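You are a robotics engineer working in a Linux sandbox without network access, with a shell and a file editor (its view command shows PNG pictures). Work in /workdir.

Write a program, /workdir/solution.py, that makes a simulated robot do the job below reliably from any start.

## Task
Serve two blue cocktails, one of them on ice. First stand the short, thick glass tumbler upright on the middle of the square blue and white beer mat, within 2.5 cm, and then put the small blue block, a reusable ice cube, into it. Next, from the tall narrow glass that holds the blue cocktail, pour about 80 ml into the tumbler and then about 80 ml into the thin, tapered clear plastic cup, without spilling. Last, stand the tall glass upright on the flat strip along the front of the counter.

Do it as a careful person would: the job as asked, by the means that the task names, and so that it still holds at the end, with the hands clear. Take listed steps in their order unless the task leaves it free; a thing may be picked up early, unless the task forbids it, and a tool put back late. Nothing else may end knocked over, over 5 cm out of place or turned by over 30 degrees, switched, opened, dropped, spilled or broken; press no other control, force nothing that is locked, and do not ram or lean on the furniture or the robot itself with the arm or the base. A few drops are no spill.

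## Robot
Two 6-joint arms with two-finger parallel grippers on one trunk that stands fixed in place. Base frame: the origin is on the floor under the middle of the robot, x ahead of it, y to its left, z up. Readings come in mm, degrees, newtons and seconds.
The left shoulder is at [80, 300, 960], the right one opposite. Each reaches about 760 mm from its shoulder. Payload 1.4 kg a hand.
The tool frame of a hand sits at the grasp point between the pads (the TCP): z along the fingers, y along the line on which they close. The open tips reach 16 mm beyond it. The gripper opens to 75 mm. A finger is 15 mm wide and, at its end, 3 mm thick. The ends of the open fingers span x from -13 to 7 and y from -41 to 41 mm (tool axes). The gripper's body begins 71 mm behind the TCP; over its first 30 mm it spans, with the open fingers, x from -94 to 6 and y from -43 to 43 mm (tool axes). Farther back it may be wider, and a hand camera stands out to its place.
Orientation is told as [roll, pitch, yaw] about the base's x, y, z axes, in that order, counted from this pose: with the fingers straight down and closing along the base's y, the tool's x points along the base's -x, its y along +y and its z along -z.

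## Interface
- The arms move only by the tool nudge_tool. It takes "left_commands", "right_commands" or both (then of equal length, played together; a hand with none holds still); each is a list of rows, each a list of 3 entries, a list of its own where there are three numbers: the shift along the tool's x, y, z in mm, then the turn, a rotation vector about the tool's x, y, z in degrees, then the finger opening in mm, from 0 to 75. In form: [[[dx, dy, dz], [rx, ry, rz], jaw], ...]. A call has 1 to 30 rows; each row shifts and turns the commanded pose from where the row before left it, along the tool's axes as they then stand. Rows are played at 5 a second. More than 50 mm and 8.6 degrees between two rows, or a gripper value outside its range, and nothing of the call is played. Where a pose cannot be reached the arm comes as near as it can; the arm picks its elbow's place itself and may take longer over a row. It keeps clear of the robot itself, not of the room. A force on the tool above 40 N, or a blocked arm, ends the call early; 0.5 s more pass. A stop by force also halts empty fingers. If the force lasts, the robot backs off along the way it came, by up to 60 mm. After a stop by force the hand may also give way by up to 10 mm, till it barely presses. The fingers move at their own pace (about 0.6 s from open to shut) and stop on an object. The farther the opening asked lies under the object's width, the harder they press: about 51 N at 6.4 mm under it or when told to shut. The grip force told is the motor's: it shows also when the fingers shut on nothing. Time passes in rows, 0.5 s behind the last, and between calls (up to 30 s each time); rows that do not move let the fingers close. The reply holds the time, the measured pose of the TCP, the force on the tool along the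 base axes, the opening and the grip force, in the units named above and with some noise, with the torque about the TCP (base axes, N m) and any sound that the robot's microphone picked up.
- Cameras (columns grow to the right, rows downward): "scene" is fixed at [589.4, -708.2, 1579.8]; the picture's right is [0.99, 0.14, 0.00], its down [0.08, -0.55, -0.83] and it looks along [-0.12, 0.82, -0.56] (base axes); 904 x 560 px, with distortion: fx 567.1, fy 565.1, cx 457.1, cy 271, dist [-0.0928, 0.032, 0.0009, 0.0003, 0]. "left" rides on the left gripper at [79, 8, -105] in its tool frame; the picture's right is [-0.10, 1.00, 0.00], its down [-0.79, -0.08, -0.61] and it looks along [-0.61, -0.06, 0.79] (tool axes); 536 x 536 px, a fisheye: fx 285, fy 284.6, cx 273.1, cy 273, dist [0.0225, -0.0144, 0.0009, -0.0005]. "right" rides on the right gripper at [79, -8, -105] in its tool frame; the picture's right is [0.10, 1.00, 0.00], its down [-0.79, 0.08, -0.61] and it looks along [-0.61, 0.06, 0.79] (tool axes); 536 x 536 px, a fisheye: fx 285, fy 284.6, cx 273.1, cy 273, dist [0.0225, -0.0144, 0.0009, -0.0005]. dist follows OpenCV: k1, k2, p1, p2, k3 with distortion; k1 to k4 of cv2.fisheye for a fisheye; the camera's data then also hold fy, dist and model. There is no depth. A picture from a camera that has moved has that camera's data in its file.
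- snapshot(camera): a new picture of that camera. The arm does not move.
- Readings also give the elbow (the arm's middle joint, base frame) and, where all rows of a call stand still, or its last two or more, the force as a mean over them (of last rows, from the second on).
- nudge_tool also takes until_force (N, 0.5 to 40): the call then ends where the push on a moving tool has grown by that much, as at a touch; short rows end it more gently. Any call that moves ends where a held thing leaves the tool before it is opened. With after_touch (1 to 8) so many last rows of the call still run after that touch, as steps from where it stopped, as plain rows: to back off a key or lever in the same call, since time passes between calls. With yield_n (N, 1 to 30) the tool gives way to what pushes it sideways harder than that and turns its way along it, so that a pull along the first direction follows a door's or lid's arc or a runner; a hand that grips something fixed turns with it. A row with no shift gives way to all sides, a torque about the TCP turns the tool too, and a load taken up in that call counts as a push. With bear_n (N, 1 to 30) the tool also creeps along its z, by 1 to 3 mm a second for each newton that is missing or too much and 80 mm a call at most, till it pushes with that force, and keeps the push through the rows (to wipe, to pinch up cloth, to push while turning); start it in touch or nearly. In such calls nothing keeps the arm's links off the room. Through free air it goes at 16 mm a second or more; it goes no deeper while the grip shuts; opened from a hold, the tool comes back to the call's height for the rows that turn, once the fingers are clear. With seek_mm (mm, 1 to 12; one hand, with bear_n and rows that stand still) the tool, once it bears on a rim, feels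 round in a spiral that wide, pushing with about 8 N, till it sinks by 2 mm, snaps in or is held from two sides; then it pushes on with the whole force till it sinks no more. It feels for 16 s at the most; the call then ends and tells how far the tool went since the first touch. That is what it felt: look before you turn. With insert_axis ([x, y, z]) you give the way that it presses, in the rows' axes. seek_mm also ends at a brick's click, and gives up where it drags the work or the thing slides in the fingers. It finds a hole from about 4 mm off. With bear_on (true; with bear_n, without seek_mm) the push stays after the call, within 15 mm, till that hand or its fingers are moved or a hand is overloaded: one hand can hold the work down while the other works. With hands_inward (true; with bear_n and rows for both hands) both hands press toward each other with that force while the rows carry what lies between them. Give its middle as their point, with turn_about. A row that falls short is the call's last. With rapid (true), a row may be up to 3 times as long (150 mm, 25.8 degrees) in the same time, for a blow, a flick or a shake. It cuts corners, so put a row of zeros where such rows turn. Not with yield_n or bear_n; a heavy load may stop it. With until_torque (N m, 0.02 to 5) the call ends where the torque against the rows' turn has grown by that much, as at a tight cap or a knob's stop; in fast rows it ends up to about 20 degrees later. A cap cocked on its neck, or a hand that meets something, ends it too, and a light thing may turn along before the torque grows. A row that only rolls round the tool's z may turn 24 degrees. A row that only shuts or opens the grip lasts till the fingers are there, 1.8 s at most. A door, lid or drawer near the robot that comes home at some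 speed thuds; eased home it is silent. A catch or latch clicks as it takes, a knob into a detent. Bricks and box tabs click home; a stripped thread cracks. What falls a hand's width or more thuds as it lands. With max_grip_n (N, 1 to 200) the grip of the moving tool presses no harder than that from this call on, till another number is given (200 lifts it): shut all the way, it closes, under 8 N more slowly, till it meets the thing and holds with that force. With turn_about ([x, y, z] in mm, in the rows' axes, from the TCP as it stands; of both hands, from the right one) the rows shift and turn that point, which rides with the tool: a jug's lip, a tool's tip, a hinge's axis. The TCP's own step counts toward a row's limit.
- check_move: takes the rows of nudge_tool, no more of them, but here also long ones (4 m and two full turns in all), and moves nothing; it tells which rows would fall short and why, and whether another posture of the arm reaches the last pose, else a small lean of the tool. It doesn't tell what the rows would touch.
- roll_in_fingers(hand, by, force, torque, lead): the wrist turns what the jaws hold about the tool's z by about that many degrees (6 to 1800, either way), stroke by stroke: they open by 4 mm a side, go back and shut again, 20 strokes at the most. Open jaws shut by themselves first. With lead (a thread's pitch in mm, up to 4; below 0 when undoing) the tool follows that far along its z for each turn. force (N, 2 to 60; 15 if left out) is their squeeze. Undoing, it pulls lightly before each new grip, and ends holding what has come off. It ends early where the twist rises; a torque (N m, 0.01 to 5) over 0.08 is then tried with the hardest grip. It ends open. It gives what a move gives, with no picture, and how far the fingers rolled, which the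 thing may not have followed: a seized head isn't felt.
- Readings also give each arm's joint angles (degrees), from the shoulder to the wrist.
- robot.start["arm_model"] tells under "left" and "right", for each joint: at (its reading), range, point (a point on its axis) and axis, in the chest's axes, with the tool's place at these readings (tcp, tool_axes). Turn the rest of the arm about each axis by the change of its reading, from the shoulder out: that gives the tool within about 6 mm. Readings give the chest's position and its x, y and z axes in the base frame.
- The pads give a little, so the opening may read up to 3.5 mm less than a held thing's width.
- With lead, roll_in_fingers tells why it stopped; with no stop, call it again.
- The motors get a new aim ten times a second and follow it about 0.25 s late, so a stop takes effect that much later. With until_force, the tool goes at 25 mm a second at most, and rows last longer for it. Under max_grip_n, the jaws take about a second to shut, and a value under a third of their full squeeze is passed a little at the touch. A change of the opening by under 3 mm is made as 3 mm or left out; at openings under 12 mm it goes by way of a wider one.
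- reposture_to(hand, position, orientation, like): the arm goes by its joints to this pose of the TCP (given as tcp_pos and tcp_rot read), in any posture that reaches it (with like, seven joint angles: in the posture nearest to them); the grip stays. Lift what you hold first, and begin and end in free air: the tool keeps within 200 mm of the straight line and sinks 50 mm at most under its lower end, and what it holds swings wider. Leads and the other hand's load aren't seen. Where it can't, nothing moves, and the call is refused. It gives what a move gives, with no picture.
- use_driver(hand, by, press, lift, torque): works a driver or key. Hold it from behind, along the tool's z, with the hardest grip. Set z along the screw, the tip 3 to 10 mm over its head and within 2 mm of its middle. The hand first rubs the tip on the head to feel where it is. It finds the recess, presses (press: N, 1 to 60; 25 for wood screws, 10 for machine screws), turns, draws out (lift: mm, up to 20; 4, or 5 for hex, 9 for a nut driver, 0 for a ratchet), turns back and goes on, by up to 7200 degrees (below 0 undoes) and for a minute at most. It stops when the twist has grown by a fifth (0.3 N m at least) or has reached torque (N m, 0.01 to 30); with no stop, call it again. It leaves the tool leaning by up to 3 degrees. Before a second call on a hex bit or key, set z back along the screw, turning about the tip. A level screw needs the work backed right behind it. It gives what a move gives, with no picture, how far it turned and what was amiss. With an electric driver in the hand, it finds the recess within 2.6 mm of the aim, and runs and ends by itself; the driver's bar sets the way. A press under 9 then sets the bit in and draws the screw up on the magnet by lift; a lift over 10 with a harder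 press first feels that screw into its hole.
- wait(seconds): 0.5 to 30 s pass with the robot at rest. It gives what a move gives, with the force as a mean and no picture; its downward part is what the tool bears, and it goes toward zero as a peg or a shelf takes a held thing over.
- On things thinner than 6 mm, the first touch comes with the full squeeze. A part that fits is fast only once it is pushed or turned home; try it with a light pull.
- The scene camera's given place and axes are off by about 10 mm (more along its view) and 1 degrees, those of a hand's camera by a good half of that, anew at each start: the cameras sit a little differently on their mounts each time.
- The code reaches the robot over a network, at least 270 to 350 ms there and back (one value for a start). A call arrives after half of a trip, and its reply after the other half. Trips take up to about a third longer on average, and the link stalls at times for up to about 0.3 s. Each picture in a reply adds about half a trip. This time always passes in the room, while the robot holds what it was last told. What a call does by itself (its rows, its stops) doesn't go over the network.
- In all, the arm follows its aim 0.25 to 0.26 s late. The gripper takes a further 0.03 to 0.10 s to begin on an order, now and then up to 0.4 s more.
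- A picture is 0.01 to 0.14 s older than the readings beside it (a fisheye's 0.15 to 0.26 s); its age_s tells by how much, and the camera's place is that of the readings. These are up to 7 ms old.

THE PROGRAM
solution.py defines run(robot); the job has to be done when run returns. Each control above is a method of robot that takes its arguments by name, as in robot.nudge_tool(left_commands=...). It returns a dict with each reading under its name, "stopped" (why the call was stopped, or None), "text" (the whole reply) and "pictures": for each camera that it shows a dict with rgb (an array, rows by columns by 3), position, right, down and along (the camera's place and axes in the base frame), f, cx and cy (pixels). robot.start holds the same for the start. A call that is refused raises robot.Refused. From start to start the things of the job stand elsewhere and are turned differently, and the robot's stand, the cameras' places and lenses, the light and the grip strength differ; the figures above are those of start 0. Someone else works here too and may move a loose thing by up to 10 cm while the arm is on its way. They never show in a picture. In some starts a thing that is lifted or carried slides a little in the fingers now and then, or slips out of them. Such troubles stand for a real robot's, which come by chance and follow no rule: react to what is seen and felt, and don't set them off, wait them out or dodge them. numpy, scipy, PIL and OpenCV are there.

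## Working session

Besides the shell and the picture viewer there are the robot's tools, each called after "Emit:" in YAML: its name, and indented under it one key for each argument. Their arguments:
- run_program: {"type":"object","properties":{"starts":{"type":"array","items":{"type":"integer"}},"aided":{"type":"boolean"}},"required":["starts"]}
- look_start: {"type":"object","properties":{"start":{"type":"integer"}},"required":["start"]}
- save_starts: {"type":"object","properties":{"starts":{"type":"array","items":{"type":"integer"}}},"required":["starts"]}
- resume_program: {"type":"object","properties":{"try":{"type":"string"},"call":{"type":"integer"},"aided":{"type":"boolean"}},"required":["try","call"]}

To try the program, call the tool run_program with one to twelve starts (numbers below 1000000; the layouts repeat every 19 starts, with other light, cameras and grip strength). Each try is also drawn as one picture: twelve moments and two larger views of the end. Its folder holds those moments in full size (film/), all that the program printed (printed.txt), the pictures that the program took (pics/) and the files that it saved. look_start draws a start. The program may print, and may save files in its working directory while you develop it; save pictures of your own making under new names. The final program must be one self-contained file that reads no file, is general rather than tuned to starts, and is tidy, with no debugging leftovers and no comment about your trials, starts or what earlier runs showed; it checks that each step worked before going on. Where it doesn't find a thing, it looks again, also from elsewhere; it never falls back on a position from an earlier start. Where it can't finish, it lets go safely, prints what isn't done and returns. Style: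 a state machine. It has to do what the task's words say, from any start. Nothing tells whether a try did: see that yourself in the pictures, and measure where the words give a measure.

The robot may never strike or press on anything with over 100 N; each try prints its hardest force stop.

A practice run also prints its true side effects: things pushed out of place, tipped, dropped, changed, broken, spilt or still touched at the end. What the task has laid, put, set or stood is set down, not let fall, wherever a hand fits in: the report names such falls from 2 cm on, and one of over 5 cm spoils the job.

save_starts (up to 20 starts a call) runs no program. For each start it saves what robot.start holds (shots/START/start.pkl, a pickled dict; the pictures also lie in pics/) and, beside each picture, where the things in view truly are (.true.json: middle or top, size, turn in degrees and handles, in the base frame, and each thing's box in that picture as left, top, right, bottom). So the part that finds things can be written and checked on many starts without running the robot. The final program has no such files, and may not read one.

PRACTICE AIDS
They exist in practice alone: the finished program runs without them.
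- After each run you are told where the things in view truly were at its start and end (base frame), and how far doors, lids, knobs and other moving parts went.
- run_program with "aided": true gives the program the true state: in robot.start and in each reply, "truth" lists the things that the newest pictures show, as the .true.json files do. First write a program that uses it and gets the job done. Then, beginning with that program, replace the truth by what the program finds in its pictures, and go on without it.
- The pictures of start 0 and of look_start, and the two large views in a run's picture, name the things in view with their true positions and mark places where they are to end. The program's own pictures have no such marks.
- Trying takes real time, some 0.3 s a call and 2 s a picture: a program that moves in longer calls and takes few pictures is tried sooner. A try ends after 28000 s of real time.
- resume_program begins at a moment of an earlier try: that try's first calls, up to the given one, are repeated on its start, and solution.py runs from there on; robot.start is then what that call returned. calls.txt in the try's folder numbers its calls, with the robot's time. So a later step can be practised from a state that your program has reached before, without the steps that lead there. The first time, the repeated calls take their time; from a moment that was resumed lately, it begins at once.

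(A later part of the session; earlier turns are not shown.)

View /tmp/a.png

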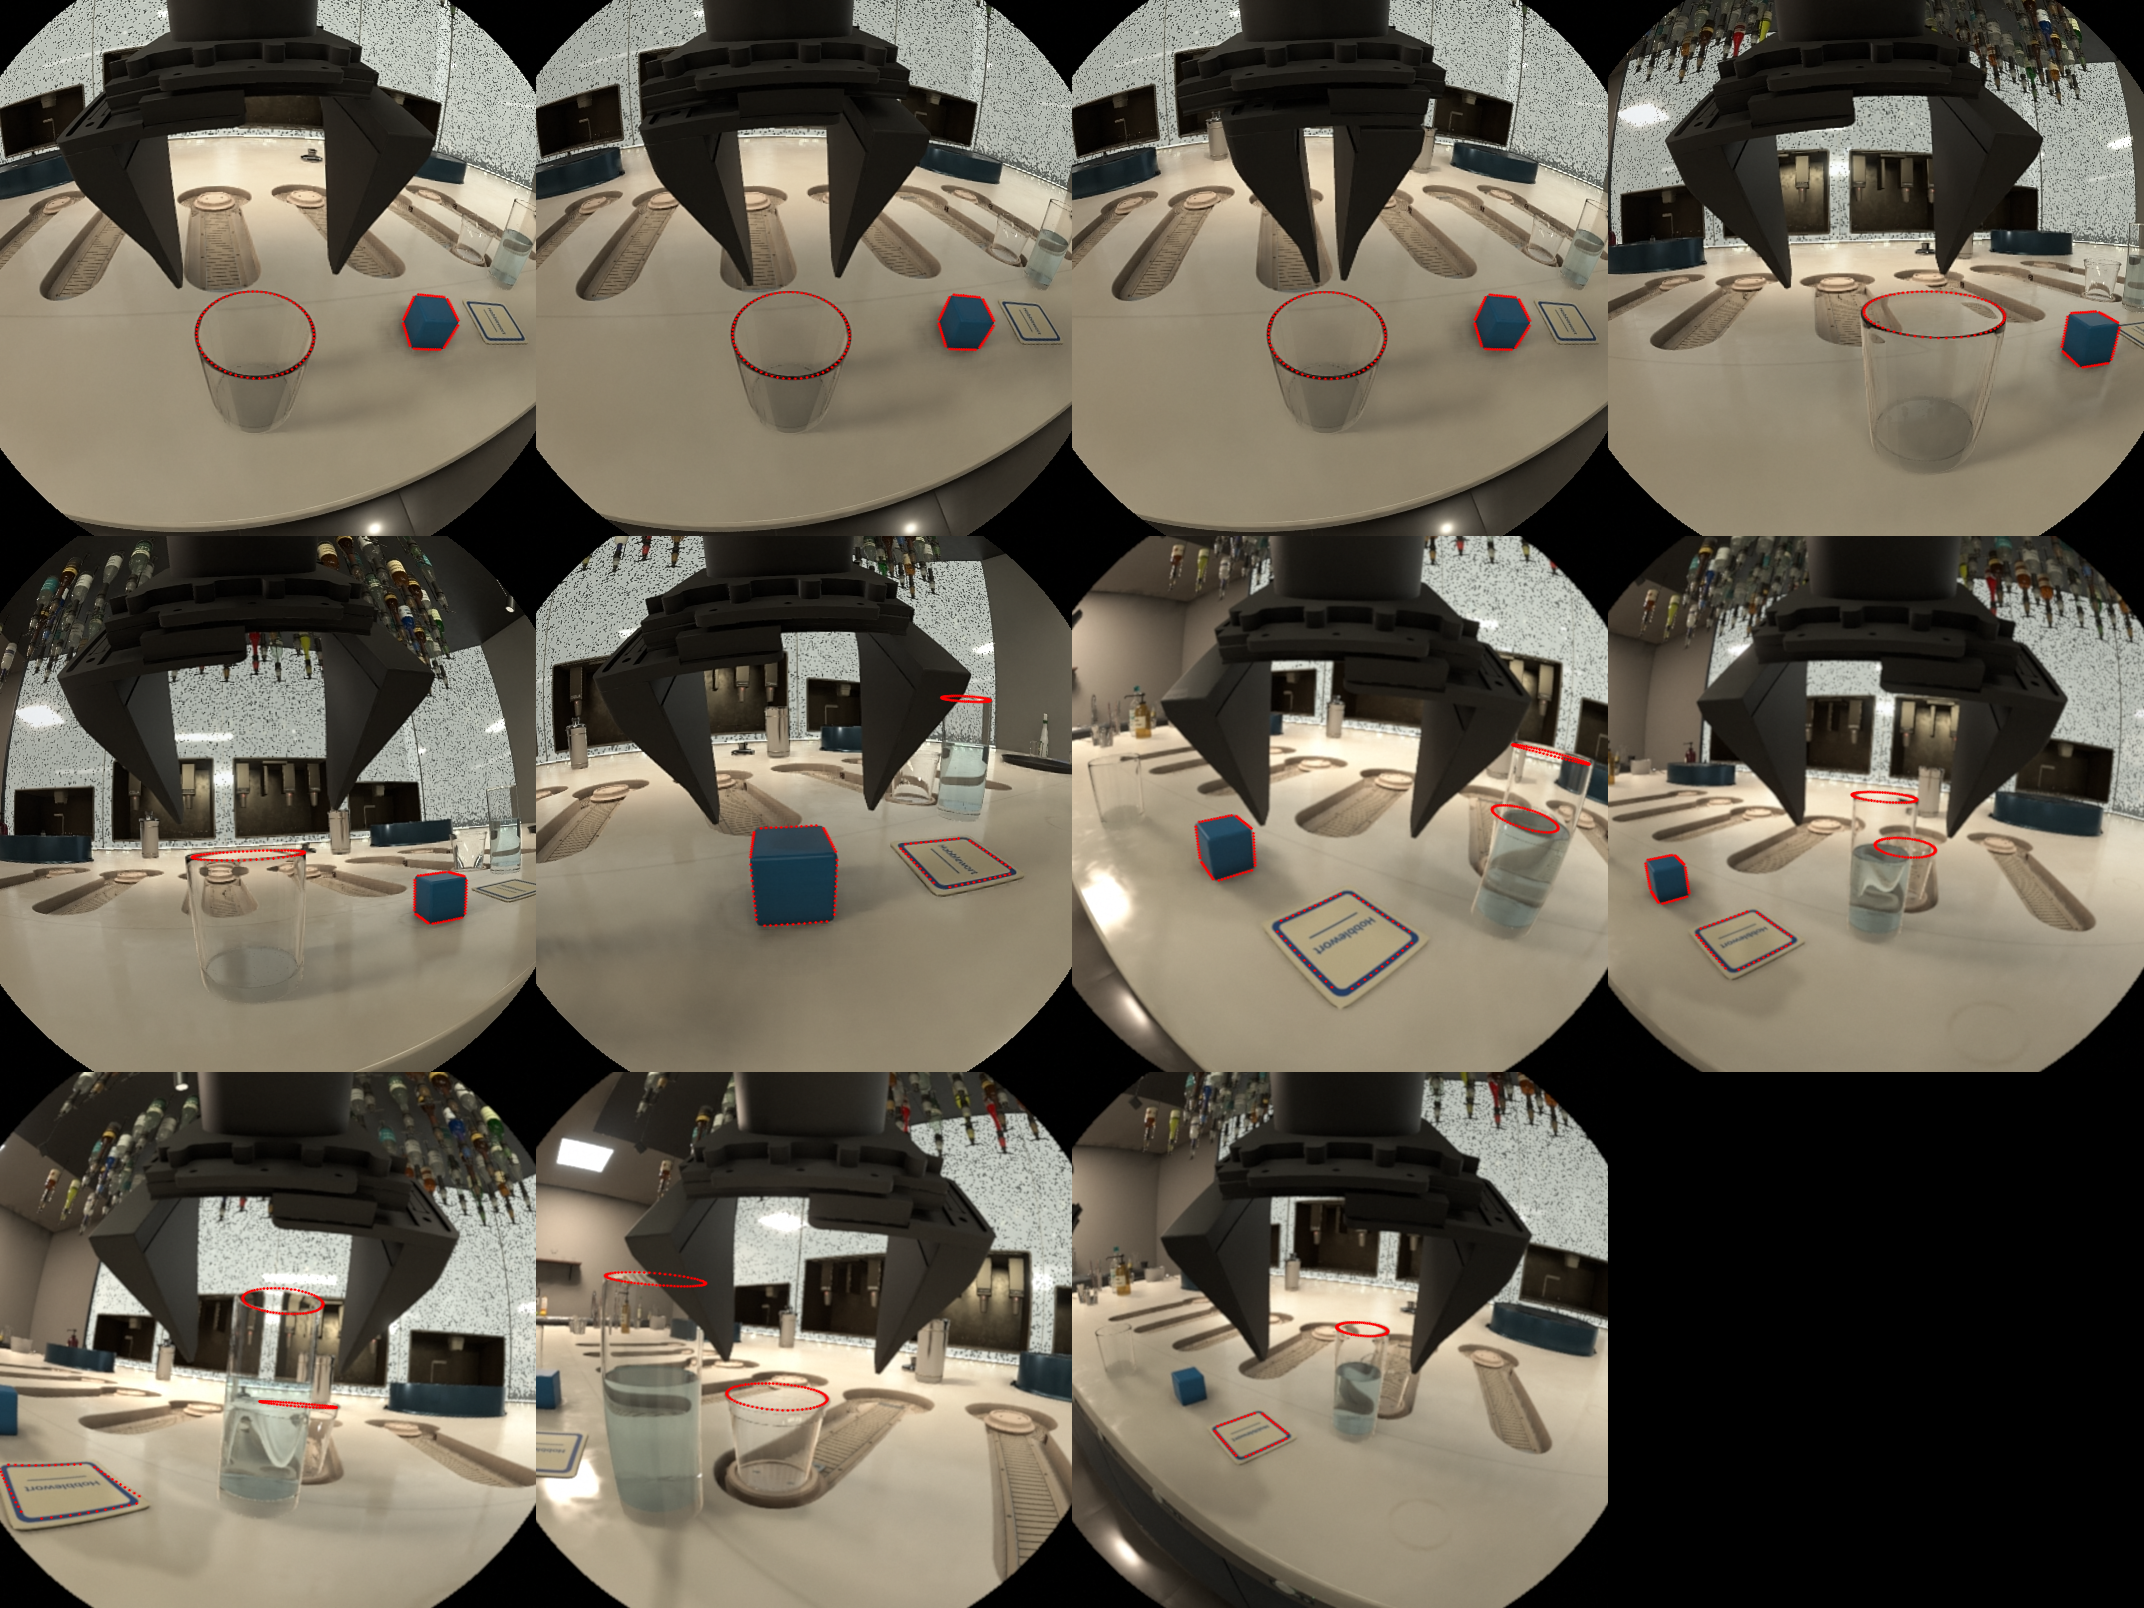

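```bash
cd /workdir; python3 - <<'E'
p='/workdir/src/e_arm.py'; s=open(p).read()
i=s.index('    def sag(')
s=s[:i]+'''    def pose(self, angles):
        """Position and axes of the tool at these joint angles."""
        offset, upper, fore, drop = self.links
        swing, lean, flex, bend, fold, roll = np.moveaxis(np.radians(angles - self.zero)[..., None], -2, 0)
        out = heading(-self.side * np.degrees(swing[..., 0]))
        left = np.cross(UP, out)
        first, second, down = (np.sin(a) * out + np.cos(a) * UP for a in (lean, lean + flex, lean + flex + bend))
        finger, hinge = np.cos(fold) * down + np.sin(self.side * fold) * left, np.cross(down, left)
        closing = np.cos(roll) * np.cross(hinge, finger) - np.sin(self.side * roll) * hinge
        axes = np.stack([np.cross(closing, finger), closing, finger], -1)
        return self.base + offset * out + upper * first + fore * second + drop * down - axes @ self.wrist, axes

    def give(self, position, axes, weight, centre):
        """How far each joint gives way under a weight (N) that hangs at `centre` (tool axes)."""
        _, points, lines, _ = self.posture(position, axes)
        levers = np.cross(lines, (position + axes @ centre)[..., None, :] - points)[..., 2]
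        return np.degrees(-np.asarray(weight)[..., None] * levers / self.STIFFNESS)
'''
open(p,'w').write(s)
E
cat > src/f_hand.py <<'E'


# ---------------------------------------------------------------- hands

class Setback(Exception):
    """A step did not go as planned."""


def blend(poses, marks, at):
    """Poses in between a list of poses that are reached at the given marks."""
    positions, axes = (np.array(part) for part in zip(*poses))
    leg = np.clip(np.searchsorted(marks, at) - 1, 0, len(poses) - 2)
    share = ((at - marks[leg]) / (marks[leg + 1] - marks[leg]))[:, None]
    turns = Rotation.from_matrix(np.swapaxes(axes[:-1], 1, 2) @ axes[1:]).as_rotvec()
    return (positions[leg] + share * (positions[leg + 1] - positions[leg]),
            axes[leg] @ Rotation.from_rotvec(share * turns[leg]).as_matrix())


def timing(poses, speed, rate):
    """When each of a list of poses is reached, at `speed` mm and `rate` degrees a unit of time."""
    legs = [max(np.linalg.norm(b[0] - a[0]) / speed, np.linalg.norm(turn_vector(a[1].T @ b[1])) / rate, 1e-6)
            for a, b in zip(poses, poses[1:])]
    return np.r_[0, np.cumsum(legs)]


class Hand:
    """One arm with its gripper and camera. Poses are true ones; the arm's flaws are made up for in here."""

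    ROW = 0.2   # seconds

    def __init__(self, robot, name, side):
        self.robot, self.name, self.side, self.reading = robot, name, side, robot.start
        self.arm = Arm(robot.start["arm_model"][name], np.array(robot.start["chest position"]), side)
        self.offsets = np.zeros(6)     # true joint angles less the read ones
        self.trim = np.zeros(6)        # added to the command against friction
        self.weight, self.centre = 0.0, np.zeros(3)
        self.opening = 75.0
        self.aim = self.command = position, axes = self.read_pose()
        view = View(robot.start["pictures"][name])
        self.stated_mount = self.mount = (view.position - position) @ axes, axes.T @ view.axes

    def read_pose(self):
        rotation = Rotation.from_euler("xyz", self.reading[self.name + "_tcp_rot"], degrees=True)
        return np.array(self.reading[self.name + "_tcp_pos"], float), rotation.as_matrix() @ FINGERS_DOWN

    def true_pose(self, read):
        return self.arm.pose(self.arm.posture(*read)[0] + self.offsets)

    def pose(self):
        return self.true_pose(self.read_pose())

    def width(self):
        return self.reading[self.name + "_grip_width"]

    def commands(self, positions, axes, weights, trims):
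        angles = self.arm.posture(positions, axes)[0] - self.arm.give(positions, axes, weights, self.centre)
        return self.arm.pose(angles - self.offsets + trims)

    def play(self, positions, axes, openings, **options):
        rows = []
        for position, frame, opening in zip(positions, axes, openings):
            last, last_frame = self.command
            rows.append([((position - last) @ last_frame).tolist(), turn_vector(last_frame.T @ frame).tolist(),
                         float(opening)])
            self.command = position, frame
        self.reading = self.robot.nudge_tool(**{self.name + "_commands": rows}, **options)

    def move(self, poses, speed=150.0, rate=30.0, weight=None, opening=None, fresh=False):
        """Goes smoothly through poses while the borne weight and the opening change to the given ones."""
        poses = [self.aim, *poses]
        marks = timing(poses, speed * self.ROW, rate * self.ROW)
        loads = self.weight, self.weight if weight is None else weight
        self.opening = self.opening if opening is None else opening
        length = max(marks[-1], 0.6 * abs(loads[1] - loads[0]), 1.0)
        calls = int(np.ceil(length / 26))
        count = int(np.ceil(length / calls)) + 3
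        paces = np.minimum(np.minimum(np.arange(count), np.arange(count)[::-1]) + 1, 4.0)
        trim = self.trim
        for call in range(calls):
            shares = (call + np.cumsum(paces) / paces.sum()) / calls
            positions, axes = blend(poses, marks, shares * marks[-1])
            weights = np.interp(shares, [0, 1], loads)
            trims = trim * (1 - fresh * shares[:, None])
            self.play(*self.commands(positions, axes, weights, trims), [self.opening] * count)
            self.aim, self.weight, self.trim = (positions[-1], axes[-1]), weights[-1], trims[-1]

    def error(self):
        """Shift and turn from where the tool is to where it should be."""
        position, axes = self.pose()
        return self.aim[0] - position, turn_vector(self.aim[1] @ axes.T)

    def settle(self, shift=2.0, angle=1.5, tries=3):
        """Trims the command till the tool is at its aim."""
        for _ in range(tries):
            off, turned = self.error()
            if np.linalg.norm(off) < shift and np.linalg.norm(turned) < angle:
                break
            self.trim = self.trim + self.arm.posture(*self.aim)[0] - self.arm.posture(*self.pose())[0]
            self.move([self.aim])

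    def grip(self, opening):
        self.opening = opening
        self.play([self.command[0]], [self.command[1]], [opening])
        return self.width()

    def look(self):
        """A new view from the hand's camera, with the tool's pose as read at that moment."""
        view = View(self.robot.snapshot(camera=self.name)["pictures"][self.name])
        axes = view.axes @ self.stated_mount[1].T
        view.read_pose = view.position - axes @ self.stated_mount[0], axes
        self.place_camera(view)
        return view

    def place_camera(self, view):
        position, axes = self.true_pose(view.read_pose)
        view.position, view.axes = position + axes @ self.mount[0], axes @ self.mount[1]

    def calibrate(self):
        view = self.look()
        view.position, view.axes = self.stated_mount
        shift, twist, score = find_mount(view, self.width())
        self.mount = view.position + shift, view.axes @ twist
        return score
E
cat > dev/devlog.py <<'E'


import pickle
LOG = []
class Rec:
    def __init__(s, robot):
        s.r = robot; s.start = robot.start; s.Refused = robot.Refused; s.tag = ''; s.extra = {}; s.truth = {}
        s.add('start', {}, robot.start)
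    def add(s, name, kw, r):
        d = {k: (v if k != 'pictures' else {c: {a: b for a, b in pc.items() if a != 'rgb'} for c, pc in v.items()}) for k, v in r.items()}
        d['call'] = name; d['kw'] = kw; d['tag'] = s.tag
        d['hands'] = {n: dict(command=h.command, weight=h.weight, centre=h.centre, offsets=h.offsets, mount=h.mount, stated=h.stated_mount, trim=h.trim) for n, h in HANDS.items()}
        d['arm_model'] = r.get('arm_model')
        for t in r.get('truth', []): s.truth[t['name']] = t
        LOG.append(d); pickle.dump(LOG, open('log.pkl', 'wb'))
    def __getattr__(s, name):
        def f(**kw):
            r = getattr(s.r, name)(**kw); s.add(name, kw, r)
            if r.get('stopped'): print('STOPPED', r['stopped'])
            return r
        return f
HANDS = {}
np.set_printoptions(precision=1, suppress=True, linewidth=200)
E
cat > dev/e4.py <<'E'


def run(robot):
    robot = Rec(robot)
    L = HANDS['left'] = Hand(robot, 'left', 1); R = HANDS['right'] = Hand(robot, 'right', -1)
    T = {n: np.array(t['centre']) for n, t in robot.truth.items() if 'centre' in t}
    for h in (L, R):
        rest = np.array([311, h.side * 367, 1040.]), attitude(h.side * 15, 20)
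        h.move([(at_height(h.aim[0], 1040), h.aim[1]), rest])
        robot.tag = 'cal'; print(h.name, 'cal', h.calibrate(), h.mount[0])
    rng = np.random.default_rng(1)
    h = R; n = 0
    rest = h.aim
    mat = T['beer mat']
    things = [(T[k], r, z) for k, r, z in (('tall glass', 32, 1050), ('tumbler', 40, 992), ('plastic cup', 41, 970), ('small block', 32, 945))]
    pts = np.r_[both_fingers(FINGER, 75), PALM, [[79, 0, -105], [-44, 0, -166]]]
    def ok(poses):
        marks = timing(poses, 15, 4); P, A = blend(poses, marks, np.linspace(0, marks[-1], int(marks[-1]) + 2))
        if h.arm.ease(P, A).min() < 5: return False
        X = P[:, None] + np.einsum('nij,pj->npi', A, pts)
        if X[..., 2].min() < 950: return False
        return all(np.hypot(np.maximum(np.hypot(X[..., 0] - c[0], X[..., 1] - c[1]) - r, 0), np.maximum(X[..., 2] - z, 0)).min() > 35 for c, r, z in things)
    plan = [(15, 0), (30, 0), (45, 0), (60, 0), (75, 0), (70, 35), (60, 70), (50, 60), (45, 20), (50, -40), (60, -70), (70, -30), (45, 0), (20, 0)]
    for pitch, roll in plan:
        for k in range(600):
            az = bearing(mat - h.arm.base) + rng.uniform(-30, 30)
            A = attitude(az, pitch) @ turn([0, 0, roll])
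            p = at_height(mat, rng.uniform(980, 1130)) + rng.uniform(-110, 110, 3) * [1, 1, 0]
            cam = p + A @ h.mount[0]; ca = A @ h.mount[1]
            d = (mat - cam) @ ca
            if not (np.linalg.norm(d) < 300 and d[2] > 0 and abs(d[0] / d[2]) < .5 and -.75 < d[1] / d[2] < -.3): continue
            for via in (0, 1):
                path = [h.aim] + ([(at_height(h.aim[0], 1110), h.aim[1]), (at_height(p, 1110), A)] if via else []) + [(p, A)]
                if ok(path): break
            else: continue
            break
        else:
            print('no pose', pitch, roll); continue
        h.move(path[1:], fresh=True)
        e0 = h.error(); h.settle(1.0, 0.5, 1); e1 = h.error(); h.settle(1.0, 0.5, 1); e2 = h.error()
        print(robot.start['time'], h.reading['time'], pitch, roll, p, *e0, '|', *e1, '|', *e2)
        robot.tag = 'p%d r%d' % (pitch, roll); h.look()
E
cat > dev/mk.sh <<'E'
#!/bin/bash
cd /workdir; cat src/*.py dev/devlog.py dev/$1.py > solution.py; python3 -m py_compile solution.py
E
chmod +x dev/mk.sh; dev/mk.sh e4
cat > /tmp/l.py <<'E'
import sys; sys.path.insert(0,'dev')
from util import *
m=module()
d,T=shot(0)
rng=np.random.default_rng(0)
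for h,sg in (('left',1),('right',-1)):
    A=m.Arm(d['arm_model'][h],np.array(d['chest position']),sg)
    q=np.array([0,40,90,0,90,0])+rng.uniform(-1,1,(50,6))*[50,30,40,40,50,100]
    p,R=A.pose(q); print(np.abs(A.posture(p,R)[0]-q).max(), A.give(p,R,np.ones(50)*5,np.zeros(3))[0],A.give(p[0],R[0],5,np.zeros(3)))
E
python3 /tmp/l.py
```

```text
5.679368086930481e-11 [ 0.    1.81  1.4   1.15  1.07 -0.88] [ 0.    1.81  1.4   1.15  1.07 -0.88]
6.729550250383909e-11 [-0.    2.33  1.66  1.53  0.24 -1.01] [-0.    2.33  1.66  1.53  0.24 -1.01]
```

Emit:
run_program:
  starts: [0,12,14]
  aided: true

```text
start 0: the program crashed; ended at 10 s after 6 calls; force stops 0; side effects: none; picture: runs/007_start0/film.png
truly, at the start (base frame, mm): tumbler middle [488.0, 273.0, 946.0], turned -110.0 degrees; beer mat middle [515.0, -81.0, 901.0], turned 162.0 degrees; small block middle [526.0, 64.0, 922.0], turned 73.0 degrees; tall glass middle [598.0, -195.0, 975.0], turned -97.0 degrees; plastic cup middle [700.0, -205.0, 933.0], turned -90.0 degrees; counter front strip top [510.0, 200.0, 900.0], turned -90.0 degrees; third lane key middle [403.0, 286.0, 775.0], slid to -0.0 (shut 0.0, open 5.0); fifth lane key middle [403.0, -205.0, 775.0], slid to -0.0 (shut 0.0, open 5.0); sixth lane key middle [403.0, -448.0, 775.0], slid to -0.0 (shut 0.0, open 5.0); second lane key middle [403.0, 521.0, 775.0], slid to -0.0 (shut 0.0, open 5.0); fourth lane key middle [403.0, 43.0, 775.0], slid to -0.0 (shut 0.0, open 5.0); fifth cup carrier middle [701.0, -205.0, 886.0], slid to 334.8 (shut 0.0, open 335.0)
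truly, at the end (base frame, mm): tumbler middle [488.0, 273.0, 946.0], turned -110.0 degrees; beer mat middle [515.0, -81.0, 901.0], turned 162.0 degrees; small block middle [526.0, 64.0, 922.0], turned 73.0 degrees; tall glass middle [598.0, -195.0, 975.0], turned -97.0 degrees; plastic cup middle [700.0, -205.0, 933.0], turned -90.0 degrees; counter front strip top [510.0, 200.0, 900.0], turned -90.0 degrees; fourth lane key middle [403.0, 43.0, 775.0], slid to -0.0 (shut 0.0, open 5.0); third lane key middle [403.0, 286.0, 775.0], slid to -0.0 (shut 0.0, open 5.0); fifth lane key middle [403.0, -205.0, 775.0], slid to -0.0 (shut 0.0, open 5.0); second lane key middle [403.0, 521.0, 775.0], slid to -0.0 (shut 0.0, open 5.0); fifth cup carrier middle [701.0, -205.0, 886.0], slid to 334.8 (shut 0.0, open 335.0)
truly, parts that move: third lane key slides from 0 (shut) to 5 (open) mm: -0 at the start, -0 to -0 on the way, -0 at the end; fifth lane key slides from 0 (shut) to 5 (open) mm: -0 at the start, -0 to -0 on the way, -0 at the end; sixth lane key slides from 0 (shut) to 5 (open) mm: -0 at the start, -0 to -0 on the way, -0 at the end; second lane key slides from 0 (shut) to 5 (open) mm: -0 at the start, -0 to -0 on the way, -0 at the end; fourth lane key slides from 0 (shut) to 5 (open) mm: -0 at the start, -0 to -0 on the way, -0 at the end; fifth cup carrier slides from 0 (shut) to 335 (open) mm: 334.8 at the start, 334.8 to 334.8 on the way, 334.8 at the end
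left cal 0.9877158403396606 [ 82.1   5.3 -98.6]
right cal 0.984375 [  78.6   -6.5 -106.4]
Traceback (most recent call last):
  File "solution.py", line 637, in run
    e0 = h.error(); h.settle(1.0, 0.5, 1); e1 = h.error(); h.settle(1.0, 0.5, 1); e2 = h.error()
                    ~~~~~~~~^^^^^^^^^^^^^
  File "solution.py", line 550, in settle
    self.move([self.aim])
    ~~~~~~~~~^^^^^^^^^^^^
  File "solution.py", line 535, in move
    self.play(*self.commands(positions, axes, weights, trims), [self.opening] * count)
    ~~~~~~~~~^^^^^^^^^^^^^^^^^^^^^^^^^^^^^^^^^^^^^^^^^^^^^^^^^^^^^^^^^^^^^^^^^^^^^^^^^
  File "solution.py", line 517, in play
    self.reading = self.robot.nudge_tool(**{self.name + "_commands": rows}, **options)
                   ~~~~~~~~~~~~~~~~~~~~~^^^^^^^^^^^^^^^^^^^^^^^^^^^^^^^^^^^^^^^^^^^^^^
  File "solution.py", line 592, in f
    r = getattr(s.r, name)(**kw); s.add(name, kw, r)
Refused: row 1 steps farther than a row can; nothing moved

start 12: the program ran to its end; ended at 95 s after 56 calls; force stops 0; side effects: none; picture: runs/007_start12/film.png
truly, at the start (base frame, mm): tumbler middle [458.0, 192.0, 946.0], turned -11.0 degrees; beer mat middle [497.0, -107.0, 901.0], turned -93.0 degrees; small block middle [454.0, 39.0, 922.0], turned 146.0 degrees; tall glass middle [491.0, -251.0, 975.0], turned 2.0 degrees; plastic cup middle [700.0, -255.0, 933.0], turned -90.0 degrees; counter front strip top [510.0, 150.0, 900.0], turned -90.0 degrees; fifth lane key middle [403.0, -255.0, 775.0], slid to -0.0 (shut 0.0, open 5.0); third lane key middle [403.0, 236.0, 775.0], slid to -0.0 (shut 0.0, open 5.0); second lane key middle [403.0, 471.0, 775.0], slid to -0.0 (shut 0.0, open 5.0); sixth lane key middle [403.0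, -498.0, 775.0], slid to -0.0 (shut 0.0, open 5.0); fourth lane key middle [403.0, -7.0, 775.0], slid to -0.0 (shut 0.0, open 5.0); fifth cup carrier middle [701.0, -255.0, 886.0], slid to 334.8 (shut 0.0, open 335.0); first lane key middle [403.0, 712.0, 775.0], slid to -0.0 (shut 0.0, open 5.0)
truly, at the end (base frame, mm): tumbler middle [458.0, 192.0, 946.0], turned -11.0 degrees; beer mat middle [497.0, -107.0, 901.0], turned -93.0 degrees; small block middle [454.0, 39.0, 922.0], turned 146.0 degrees; tall glass middle [491.0, -251.0, 975.0], turned 2.0 degrees; plastic cup middle [700.0, -255.0, 933.0], turned -90.0 degrees; fourth lane key middle [403.0, -7.0, 775.0], slid to -0.0 (shut 0.0, open 5.0); fifth lane key middle [403.0, -255.0, 775.0], slid to -0.0 (shut 0.0, open 5.0); fifth cup carrier middle [701.0, -255.0, 886.0], slid to 334.8 (shut 0.0, open 335.0); third lane key middle [403.0, 236.0, 775.0], slid to -0.0 (shut 0.0, open 5.0); second lane key middle [403.0, 471.0, 775.0], slid to -0.0 (shut 0.0, open 5.0); sixth lane key middle [403.0, -498.0, 775.0], slid to -0.0 (shut 0.0, open 5.0)
truly, parts that move: fifth lane key slides from 0 (shut) to 5 (open) mm: -0 at the start, -0 to -0 on the way, -0 at the end; third lane key slides from 0 (shut) to 5 (open) mm: -0 at the start, -0 to -0 on the way, -0 at the end; second lane key slides from 0 (shut) to 5 (open) mm: -0 at the start, -0 to -0 on the way, -0 at the end; sixth lane key slides from 0 (shut) to 5 (open) mm: -0 at the start, -0 to -0 on the way, -0 at the end; fourth lane key slides from 0 (shut) to 5 (open) mm: -0 at the start, -0 to -0 on the way, -0 at the end; fifth cup carrier slides from 0 (shut) to 335 (open) mm: 334.8 at the start, 334.8 to 334.8 on the way, 334.8 at the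 end; first lane key slides from 0 (shut) to 5 (open) mm: -0 at the start, -0 to -0 on the way, -0 at the end
left cal 1.0 [ 66.    7.3 -95. ]
right cal 1.0 [  78.2   -8.1 -102.6]
0.0 14.2 15 0 [417.4 -51.9 991.7] [-1.8  3.3 -1.9] [-0.1  0.3  0.7] | [ 0.8 -1.1 -1.3] [-0.2  0.2 -0.2] | [ 0.5 -0.7 -1.2] [-0.1  0.3 -0.2]
0.0 20.9 30 0 [ 411.1  -97.5 1046.8] [-0.1 -1.3  4.2] [ 0.4 -0.7 -0.7] | [ 0.7 -0.1  1.9] [-0.1 -0.2 -0.1] | [0.5 0.3 1.8] [ 0.  -0.1  0.3]
0.0 28.1 45 0 [ 394.5 -177.2 1042.2] [-3.   0.4 -0.1] [0.3 0.  0.4] | [2.5 0.7 3. ] [-0.1 -0.6 -0.1] | [2.4 0.4 2.9] [-0.1 -0.5 -0.1]
0.0 35.0 60 0 [ 390.5 -120.6 1035.1] [ 0.6  1.3 -4. ] [-0.1  0.2 -0.4] | [0.5 0.  1.3] [ 0.1 -0.1 -0. ] | [0.  0.4 1.7] [ 0.1 -0.2  0.1]
0.0 39.3 75 0 [ 408.5 -111.3 1001.8] [-0.9 -0.4 -3.7] [-0.6  0.3  0. ] | [0.1 0.3 0.3] [-0.1  0.1 -0.1] | [0.1 0.3 0.3] [-0.1  0.1 -0.1]
0.0 46.1 70 35 [399.9 -28.  984.8] [0.4 2.7 0.3] [ 0.  -0.2 -0.2] | [1.1 0.  2. ] [ 0.4 -0.1 -0.1] | [0.3 0.3 2.1] [ 0.2 -0.2  0. ]
0.0 52.5 60 70 [ 416.2 -143.4 1028.8] [-1.9 -0.9  1.3] [ 0.2  0.1 -0.1] | [-0.  -0.1 -2.1] [ 0.   0.4 -0.1] | [2.4 0.8 1.8] [ 0.1 -0.6  0.1]
0.0 57.0 50 60 [ 425.4 -111.3 1055. ] [1.5 0.3 1.6] [-0.2  0.2  0.4] | [0.7 0.  0.3] [ 0.1 -0.2 -0.1] | [0.7 0.  0.3] [ 0.1 -0.2 -0.1]
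0.0 62.0 45 20 [ 425.7  -55.1 1070.8] [ 0.   2.1 -0.8] [-0.5  0.1  0.3] | [-0.5 -0.2  0.7] [ 0.   0.1 -0.2] | [-0.5 -0.2  0.7] [ 0.   0.1 -0.2]
0.0 69.3 50 -40 [388.5 -70.7 997.4] [-0.3 -0.3  3. ] [-0.1 -0.8  0. ] | [-0.4  0.4  1.3] [0.2 0.  0.1] | [ 0.1  1.1 -1.1] [-0.   0.3 -0. ]
0.0 76.5 60 -70 [ 398.1 -114.  1013. ] [-0.3 -0.6  2. ] [-0.1 -0.6  0.1] | [ 0.3  0.2 -0.9] [ 0.1  0.2 -0.1] | [ 0.3  0.1 -0.7] [ 0.1  0.2 -0.1]
0.0 83.2 70 -30 [ 431.2 -126.8  987.9] [-0.2  0.4 -1.4] [ 0.3  0.3 -0.1] | [-0.5  0.2 -1.2] [-0.2  0.3 -0. ] | [-0.4  0.3  0.1] [-0.2  0.2 -0.1]
0.0 88.2 45 0 [425.9 -77.7 992.9] [ 1.1  2.2 -0. ] [-0.1  0.5 -0.3] | [-0.4 -0.9 -0. ] [-0.  -0.2 -0.1] | [-0.4 -0.9 -0. ] [-0.  -0.2 -0.1]
0.0 94.5 20 0 [ 476.2 -113.5  989.4] [ 2.1 -2.6 -1.1] [-0.5  0.1 -0.3] | [ 0.5  1.1 -1.3] [-0.   0.3  0.2] | [-0.1  0.9 -0.2] [0.1 0.1 0.2]

start 14: the program ran to its end; ended at 7 s after 4 calls; force stops 0; side effects: none; picture: runs/007_start14/film.png
truly, at the start (base frame, mm): tumbler middle [604.0, 99.0, 946.0], turned 27.0 degrees; beer mat middle [509.0, -51.0, 901.0], turned 177.0 degrees; small block middle [421.0, 172.0, 922.0], turned 21.0 degrees; tall glass middle [422.0, -181.0, 975.0], turned 113.0 degrees; plastic cup middle [700.0, -205.0, 933.0], turned -90.0 degrees; counter front strip top [510.0, 200.0, 900.0], turned -90.0 degrees; third lane key middle [403.0, 286.0, 775.0], slid to -0.0 (shut 0.0, open 5.0); fifth lane key middle [403.0, -205.0, 775.0], slid to -0.0 (shut 0.0, open 5.0); sixth lane key middle [403.0, -448.0, 775.0], slid to -0.0 (shut 0.0, open 5.0); second lane key middle [403.0, 521.0, 775.0], slid to -0.0 (shut 0.0, open 5.0); fourth lane key middle [403.0, 43.0, 775.0], slid to -0.0 (shut 0.0, open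 5.0); fifth cup carrier middle [701.0, -205.0, 886.0], slid to 334.8 (shut 0.0, open 335.0)
truly, at the end (base frame, mm): tumbler middle [604.0, 99.0, 946.0], turned 27.0 degrees; beer mat middle [509.0, -51.0, 901.0], turned 177.0 degrees; small block middle [421.0, 172.0, 922.0], turned 21.0 degrees; tall glass middle [422.0, -181.0, 975.0], turned 113.0 degrees; plastic cup middle [700.0, -205.0, 933.0], turned -90.0 degrees; counter front strip top [510.0, 200.0, 900.0], turned -90.0 degrees; third lane key middle [403.0, 286.0, 775.0], slid to -0.0 (shut 0.0, open 5.0); fifth lane key middle [403.0, -205.0, 775.0], slid to -0.0 (shut 0.0, open 5.0); sixth lane key middle [403.0, -448.0, 775.0], slid to -0.0 (shut 0.0, open 5.0); second lane key middle [403.0, 521.0, 775.0], slid to -0.0 (shut 0.0, open 5.0); fourth lane key middle [403.0, 43.0, 775.0], slid to -0.0 (shut 0.0, open 5.0); fifth cup carrier middle [701.0, -205.0, 886.0], slid to 334.8 (shut 0.0, open 335.0)
truly, parts that move: third lane key slides from 0 (shut) to 5 (open) mm: -0 at the start, -0 to -0 on the way, -0 at the end; fifth lane key slides from 0 (shut) to 5 (open) mm: -0 at the start, -0 to -0 on the way, -0 at the end; sixth lane key slides from 0 (shut) to 5 (open) mm: -0 at the start, -0 to -0 on the way, -0 at the end; second lane key slides from 0 (shut) to 5 (open) mm: -0 at the start, -0 to -0 on the way, -0 at the end; fourth lane key slides from 0 (shut) to 5 (open) mm: -0 at the start, -0 to -0 on the way, -0 at the end; fifth cup carrier slides from 0 (shut) to 335 (open) mm: 334.8 at the start, 334.8 to 334.8 on the way, 334.8 at the end
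left cal 1.0 [ 78.3   0.9 -99.6]
right cal 0.9979647397994995 [  76.6   -2.5 -103.1]
no pose 15 0
no pose 30 0
no pose 45 0
no pose 60 0
no pose 75 0
no pose 70 35
no pose 60 70
no pose 50 60
no pose 45 20
no pose 50 -40
no pose 60 -70
no pose 70 -30
no pose 45 0
no pose 20 0
```

```bash
ls /workdir/runs
```

```text
002_start0
003_start0
004_start0
007_start0
007_start12
007_start14
```

```bash
cd /workdir; ls -l --time-style=full-iso runs/007_start*/{printed.txt,film.png,solution.py,log.pkl} runs/007_start*/pics/00[0-5]_right.png | cut -c30-; cat runs/007_start0/calls.txt | cut -c1-200; python3 - <<'E'
import pickle
L=pickle.load(open('/workdir/runs/007_start0/log.pkl','rb'))
for r in L[-2:]:
    print(r['call'],r['hands']['right']['command']); print(r['text'][:1500])
E
```

```text
701 1970-01-01 00:00:00.000000000 +0000 runs/007_start0/film.png
695 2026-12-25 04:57:07.775902590 +0000 runs/007_start0/log.pkl
759 1970-01-01 00:00:00.000000000 +0000 runs/007_start0/pics/000_right.png
681 1970-01-01 00:00:00.000000000 +0000 runs/007_start0/pics/005_right.png
384 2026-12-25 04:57:08.769284910 +0000 runs/007_start0/printed.txt
589 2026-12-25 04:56:39.984416562 +0000 runs/007_start0/solution.py
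624 1970-01-01 00:00:00.000000000 +0000 runs/007_start12/film.png
330 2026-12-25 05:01:05.222323695 +0000 runs/007_start12/log.pkl
161 1970-01-01 00:00:00.000000000 +0000 runs/007_start12/pics/000_right.png
248 1970-01-01 00:00:00.000000000 +0000 runs/007_start12/pics/005_right.png
019 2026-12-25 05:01:02.154756800 +0000 runs/007_start12/printed.txt
589 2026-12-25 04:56:40.186134846 +0000 runs/007_start12/solution.py
160 1970-01-01 00:00:00.000000000 +0000 runs/007_start14/film.png
771 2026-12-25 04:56:57.778968669 +0000 runs/007_start14/log.pkl
571 1970-01-01 00:00:00.000000000 +0000 runs/007_start14/pics/000_right.png
807 1970-01-01 00:00:00.000000000 +0000 runs/007_start14/pics/005_right.png
277 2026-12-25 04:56:59.104396774 +0000 runs/007_start14/printed.txt
589 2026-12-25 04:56:36.870297124 +0000 runs/007_start14/solution.py
1 2.2 s nudge_tool
2 2.6 s snapshot
3 5.1 s nudge_tool
4 5.5 s snapshot
5 9.2 s nudge_tool
snapshot (array([ 311., -367., 1040.]), array([[-9.07673371e-01,  2.58819045e-01,  3.30366090e-01],
       [ 2.43210347e-01,  9.65925826e-01, -8.85213269e-02],
       [-3.42020143e-01,  6.47810798e-17, -9.39692621e-01]]))
taken
nudge_tool (array([435.39565602, -25.92740385, 991.7111915 ]), array([[-7.29159949e-01, -6.55860714e-01,  1.95377820e-01],
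       [-6.33512802e-01,  7.54881927e-01,  1.69749244e-01],
       [-2.58819045e-01, -2.18575158e-16, -9.65925826e-01]]))
time: 9.2
left_tcp_pos: [301.8, 301.3, 1033.6]
left_tcp_rot: [0.2, -0.2, -0.1]
left_contact_force: [-2.5, 0.2, -2.1]
left_torque: [0.01, -0.05, 0.0]
left_grip_width: 75.0
left_gripper_force: 0.1
left_joint angles: [-0.1, 3.8, 0.0, 88.3, 87.6, 90.2, -0.2]
left_elbow: [98.2, 299.9, 1223.1]
right_tcp_pos: [316.3, 8.3, 988.9]
right_tcp_rot: [14.2, -3.2, 45.4]
right_contact_force: [-8.7, -8.5, -4.6]
right_torque: [0.0, -0.05, -0.05]
right_grip_width: 75.0
right_gripper_force: 0.0
right_joint angles: [44.5, 38.9, 0.0, 50.9, 87.2, 75.8, -0.9]
right_elbow: [192.0, -170.0, 1164.9]
right hand out of reach, approached as far as the arm can: row 13 (row 13: joint 4 at its end (1 is at the shoulder); short by 10.0 mm and 2.0 degrees)
right joints allow a turn about the tool's z of: [120.0, -120.0]
chest position: [-0.1, -0.0, 960.1]
chest axes: [[1.0, 0.0, 0.0], [0.0, 1.0, 0.0], [0.0, 0.0, 1.0]]
```

```bash
cd /workdir; cat >> dev/truepose.py <<'E'
def views(m,run,cams=('left','right')):
    log,P=runpics(run); T={}; out=[]
    st=log[0]; ARM={h:m.Arm(st['arm_model'][h],np.array(st['chest position']),sg) for h,sg in(('left',1),('right',-1))}
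    T0={t['name']:t for t in st.get('truth',[])}
    for p in P:
        T0=dict(T0); T0.update(p['truth']); p['T']=T0
        if p['cam'] not in cams: continue
        v=m.View(load(p['file'])); p['v']=v
        if p['cam']!='scene':
            H=log[-1]['hands'][p['cam']]; n,N=H['stated']; R=v.axes@N.T; t=v.position-R@n
            v.position=t+R@H['mount'][0]; v.axes=R@H['mount'][1]; v.read_pose=t,R; p['arm']=ARM[p['cam']]; p['H']=p['r']['hands'][p['cam']]; p['mount']=H['mount']
        out.append(p)
    return log,out
E
cat > /tmp/l.py <<'E'
import sys; sys.path.insert(0,'dev')
from truepose import *
from scipy.optimize import least_squares
m=module()
log,P=views(m,'runs/007_start12',('right',))
ims=[];D=[]
for p in P:
    v=p['v']; t,R=v.read_pose; A=p['arm']
    x,sc,pts,k=truepose(m,v,t,p['T'],names=('tumbler','mat','cube'),maxd=520)
    q=A.posture(t,R)[0]; q2=A.posture(t+x[:3],m.turn(x[3:])@R)[0]
    print(p['tag'].ljust(10),k,round(sc,2),'shift',x[:3].round(1),'rot',x[3:].round(1),'q',q.round(0),'dq',(q2-q).round(1))
    ims.append(dots(big(v,1),v.project(pts),1,r=.8)); D.append((q,t+x[:3],m.turn(x[3:])@R))
def res(dq): return np.array([np.r_[A.pose(q+dq)[0]-p,3*m.turn_vector(A.pose(q+dq)[1]@R.T)] for q,p,R in D])
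dq=least_squares(lambda d:res(d).ravel(),np.zeros(6),loss='soft_l1').x; print(dq); print(res(dq)/[1,1,1,3,3,3])
save([cv2.resize(i,None,fx=.75,fy=.75,interpolation=cv2.INTER_AREA) for i in ims],cols=5)
E
python3 /tmp/l.py
```

```text
cal        1 0.81 shift [-7.  -0.7 -2.2] rot [ 0.6  2.8 -0. ] q [-15.  -9.  99.  70.  90.  -0.] dq [-0.4  1.1 -0.8  2.6  0.  -0.5]
p15 r0     3 0.48 shift [  0.5 -12.3  -4.9] rot [-1.8  0.  -0.3] q [35. 34. 56. 74. 89. -4.] dq [-0.8 -0.9  2.6 -0.6  1.3 -0.9]
p30 r0     2 0.84 shift [ -2.4 -12.5  -8.6] rot [-1.2  0.7  0.8] q [ 33.  15.  74.  65. 106.  30.] dq [-1.2 -1.6  3.9 -1.6 -0.3 -2.2]
p45 r0     3 0.63 shift [-4.9 -5.4 -8. ] rot [-1.5  2.2 -1.1] q [ 11.  -7. 106.  44.  64. -29.] dq [-0.1  0.4  0.3  1.7  1.4  0.2]
p60 r0     2 0.85 shift [  3.4 -11.1 -13.9] rot [-2.2  1.1  0.2] q [ 39. -14. 122.  17. 119.  18.] dq [-1.9  0.5  1.9 -1.3 -1.2 -2.4]
p75 r0     2 0.73 shift [  9.3 -14.7 -15.2] rot [-2.   0.8  2.4] q [ 43. -10. 140. -20. 129.  13.] dq [-4.4  0.8  2.7 -3.9 -6.1 -3.9]
p70 r35    2 0.63 shift [  4.2  -8.7 -11.5] rot [-3.6  1.6  0.6] q [ 53.   4. 125.  -3. 144.  65.] dq [-1.4  0.9  0.5 -0.2 -1.1 -3.3]
p60 r70    1 1.0 shift [ -1.4  -2.2 -11.3] rot [-2.4  2.7 -0.8] q [ 28. -18. 132.  10. 115.  86.] dq [ 0.5  1.7 -1.2  3.1  1.6  0.1]
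p50 r60    2 0.62 shift [ -1.5  -9.  -14.7] rot [-1.1  1.4  0. ] q [ 25.  -8. 110.  28.  99.  68.] dq [-1.3 -0.   2.2 -0.7 -0.7 -1.2]
p45 r20    3 0.55 shift [ 0.1 -8.8 -9.8] rot [-3.   1.3 -0.8] q [ 38.   8.  84.  47. 110.  41.] dq [-0.3  1.  -0.1  1.8  1.5 -0.7]
p50 r-40   3 0.51 shift [  4.5 -14.3 -10.6] rot [-2.3  0.5  0.8] q [ 48.   1. 111.  25. 119. -12.] dq [-2.  -0.4  2.7 -1.9 -1.  -3.2]
p60 r-70   3 0.71 shift [  1.3  -6.9 -11.9] rot [-3.   1.9 -1.1] q [ 35. -18. 137.   1.  91. -70.] dq [-0.3  1.6 -0.6  2.3  1.4 -0.8]
p70 r-30   3 0.48 shift [  1.6  -6.7 -13.2] rot [-2.   2.8 -1.5] q [ 19. -10. 140. -19.  65. -40.] dq [-0.3  1.4 -1.1  3.2  1.5 -0.5]
p45 r0     3 0.58 shift [-0.1 -8.9 -8.4] rot [-2.6  1.9 -1.5] q [ 26.   6. 103.  29.  71. -19.] dq [-0.3  1.2 -1.1  2.8  1.9 -0.1]
p20 r0     3 0.43 shift [-2.7 -6.3 -0.9] rot [-2.8  1.5 -0.6] q [ 23.  35.  56.  71.  82. -24.] dq [ 0.2  1.9 -3.2  3.8  2.1  0.2]
[-0.86  0.95 -0.11  1.83  0.37 -0.86]
[[-0.35 -3.12 -2.32 -0.47 -0.07 -0.14]
 [-1.58  1.65 -1.9  -0.17  1.83  0.13]
 [ 1.02  2.53  0.92 -0.98  1.4  -1.04]
 [ 2.55 -1.93 -0.52  0.31 -0.06  0.66]
 [-3.4   2.1   4.13 -0.41  0.74 -0.96]
 [-8.3   6.01  4.39 -0.76  0.96 -3.4 ]
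 [-2.27 -0.84  0.88  0.5  -0.08 -1.46]
 [ 0.89 -5.86 -0.63  0.27 -0.38  0.1 ]
 [ 1.04  0.52  3.14 -0.9   0.81 -0.58]
 [ 0.36 -1.01 -0.57  0.59  0.57  0.3 ]
 [-3.8   4.34  2.47 -0.54  0.99 -1.35]
 [-0.43 -1.03  1.07  0.69 -0.18  0.36]
 [-1.   -1.11  1.26  0.49 -0.9   0.6 ]
 [-0.59 -0.38 -1.68  0.86 -0.11  0.97]
 [-0.11 -4.02 -6.84  1.26  0.59  0.43]]
```

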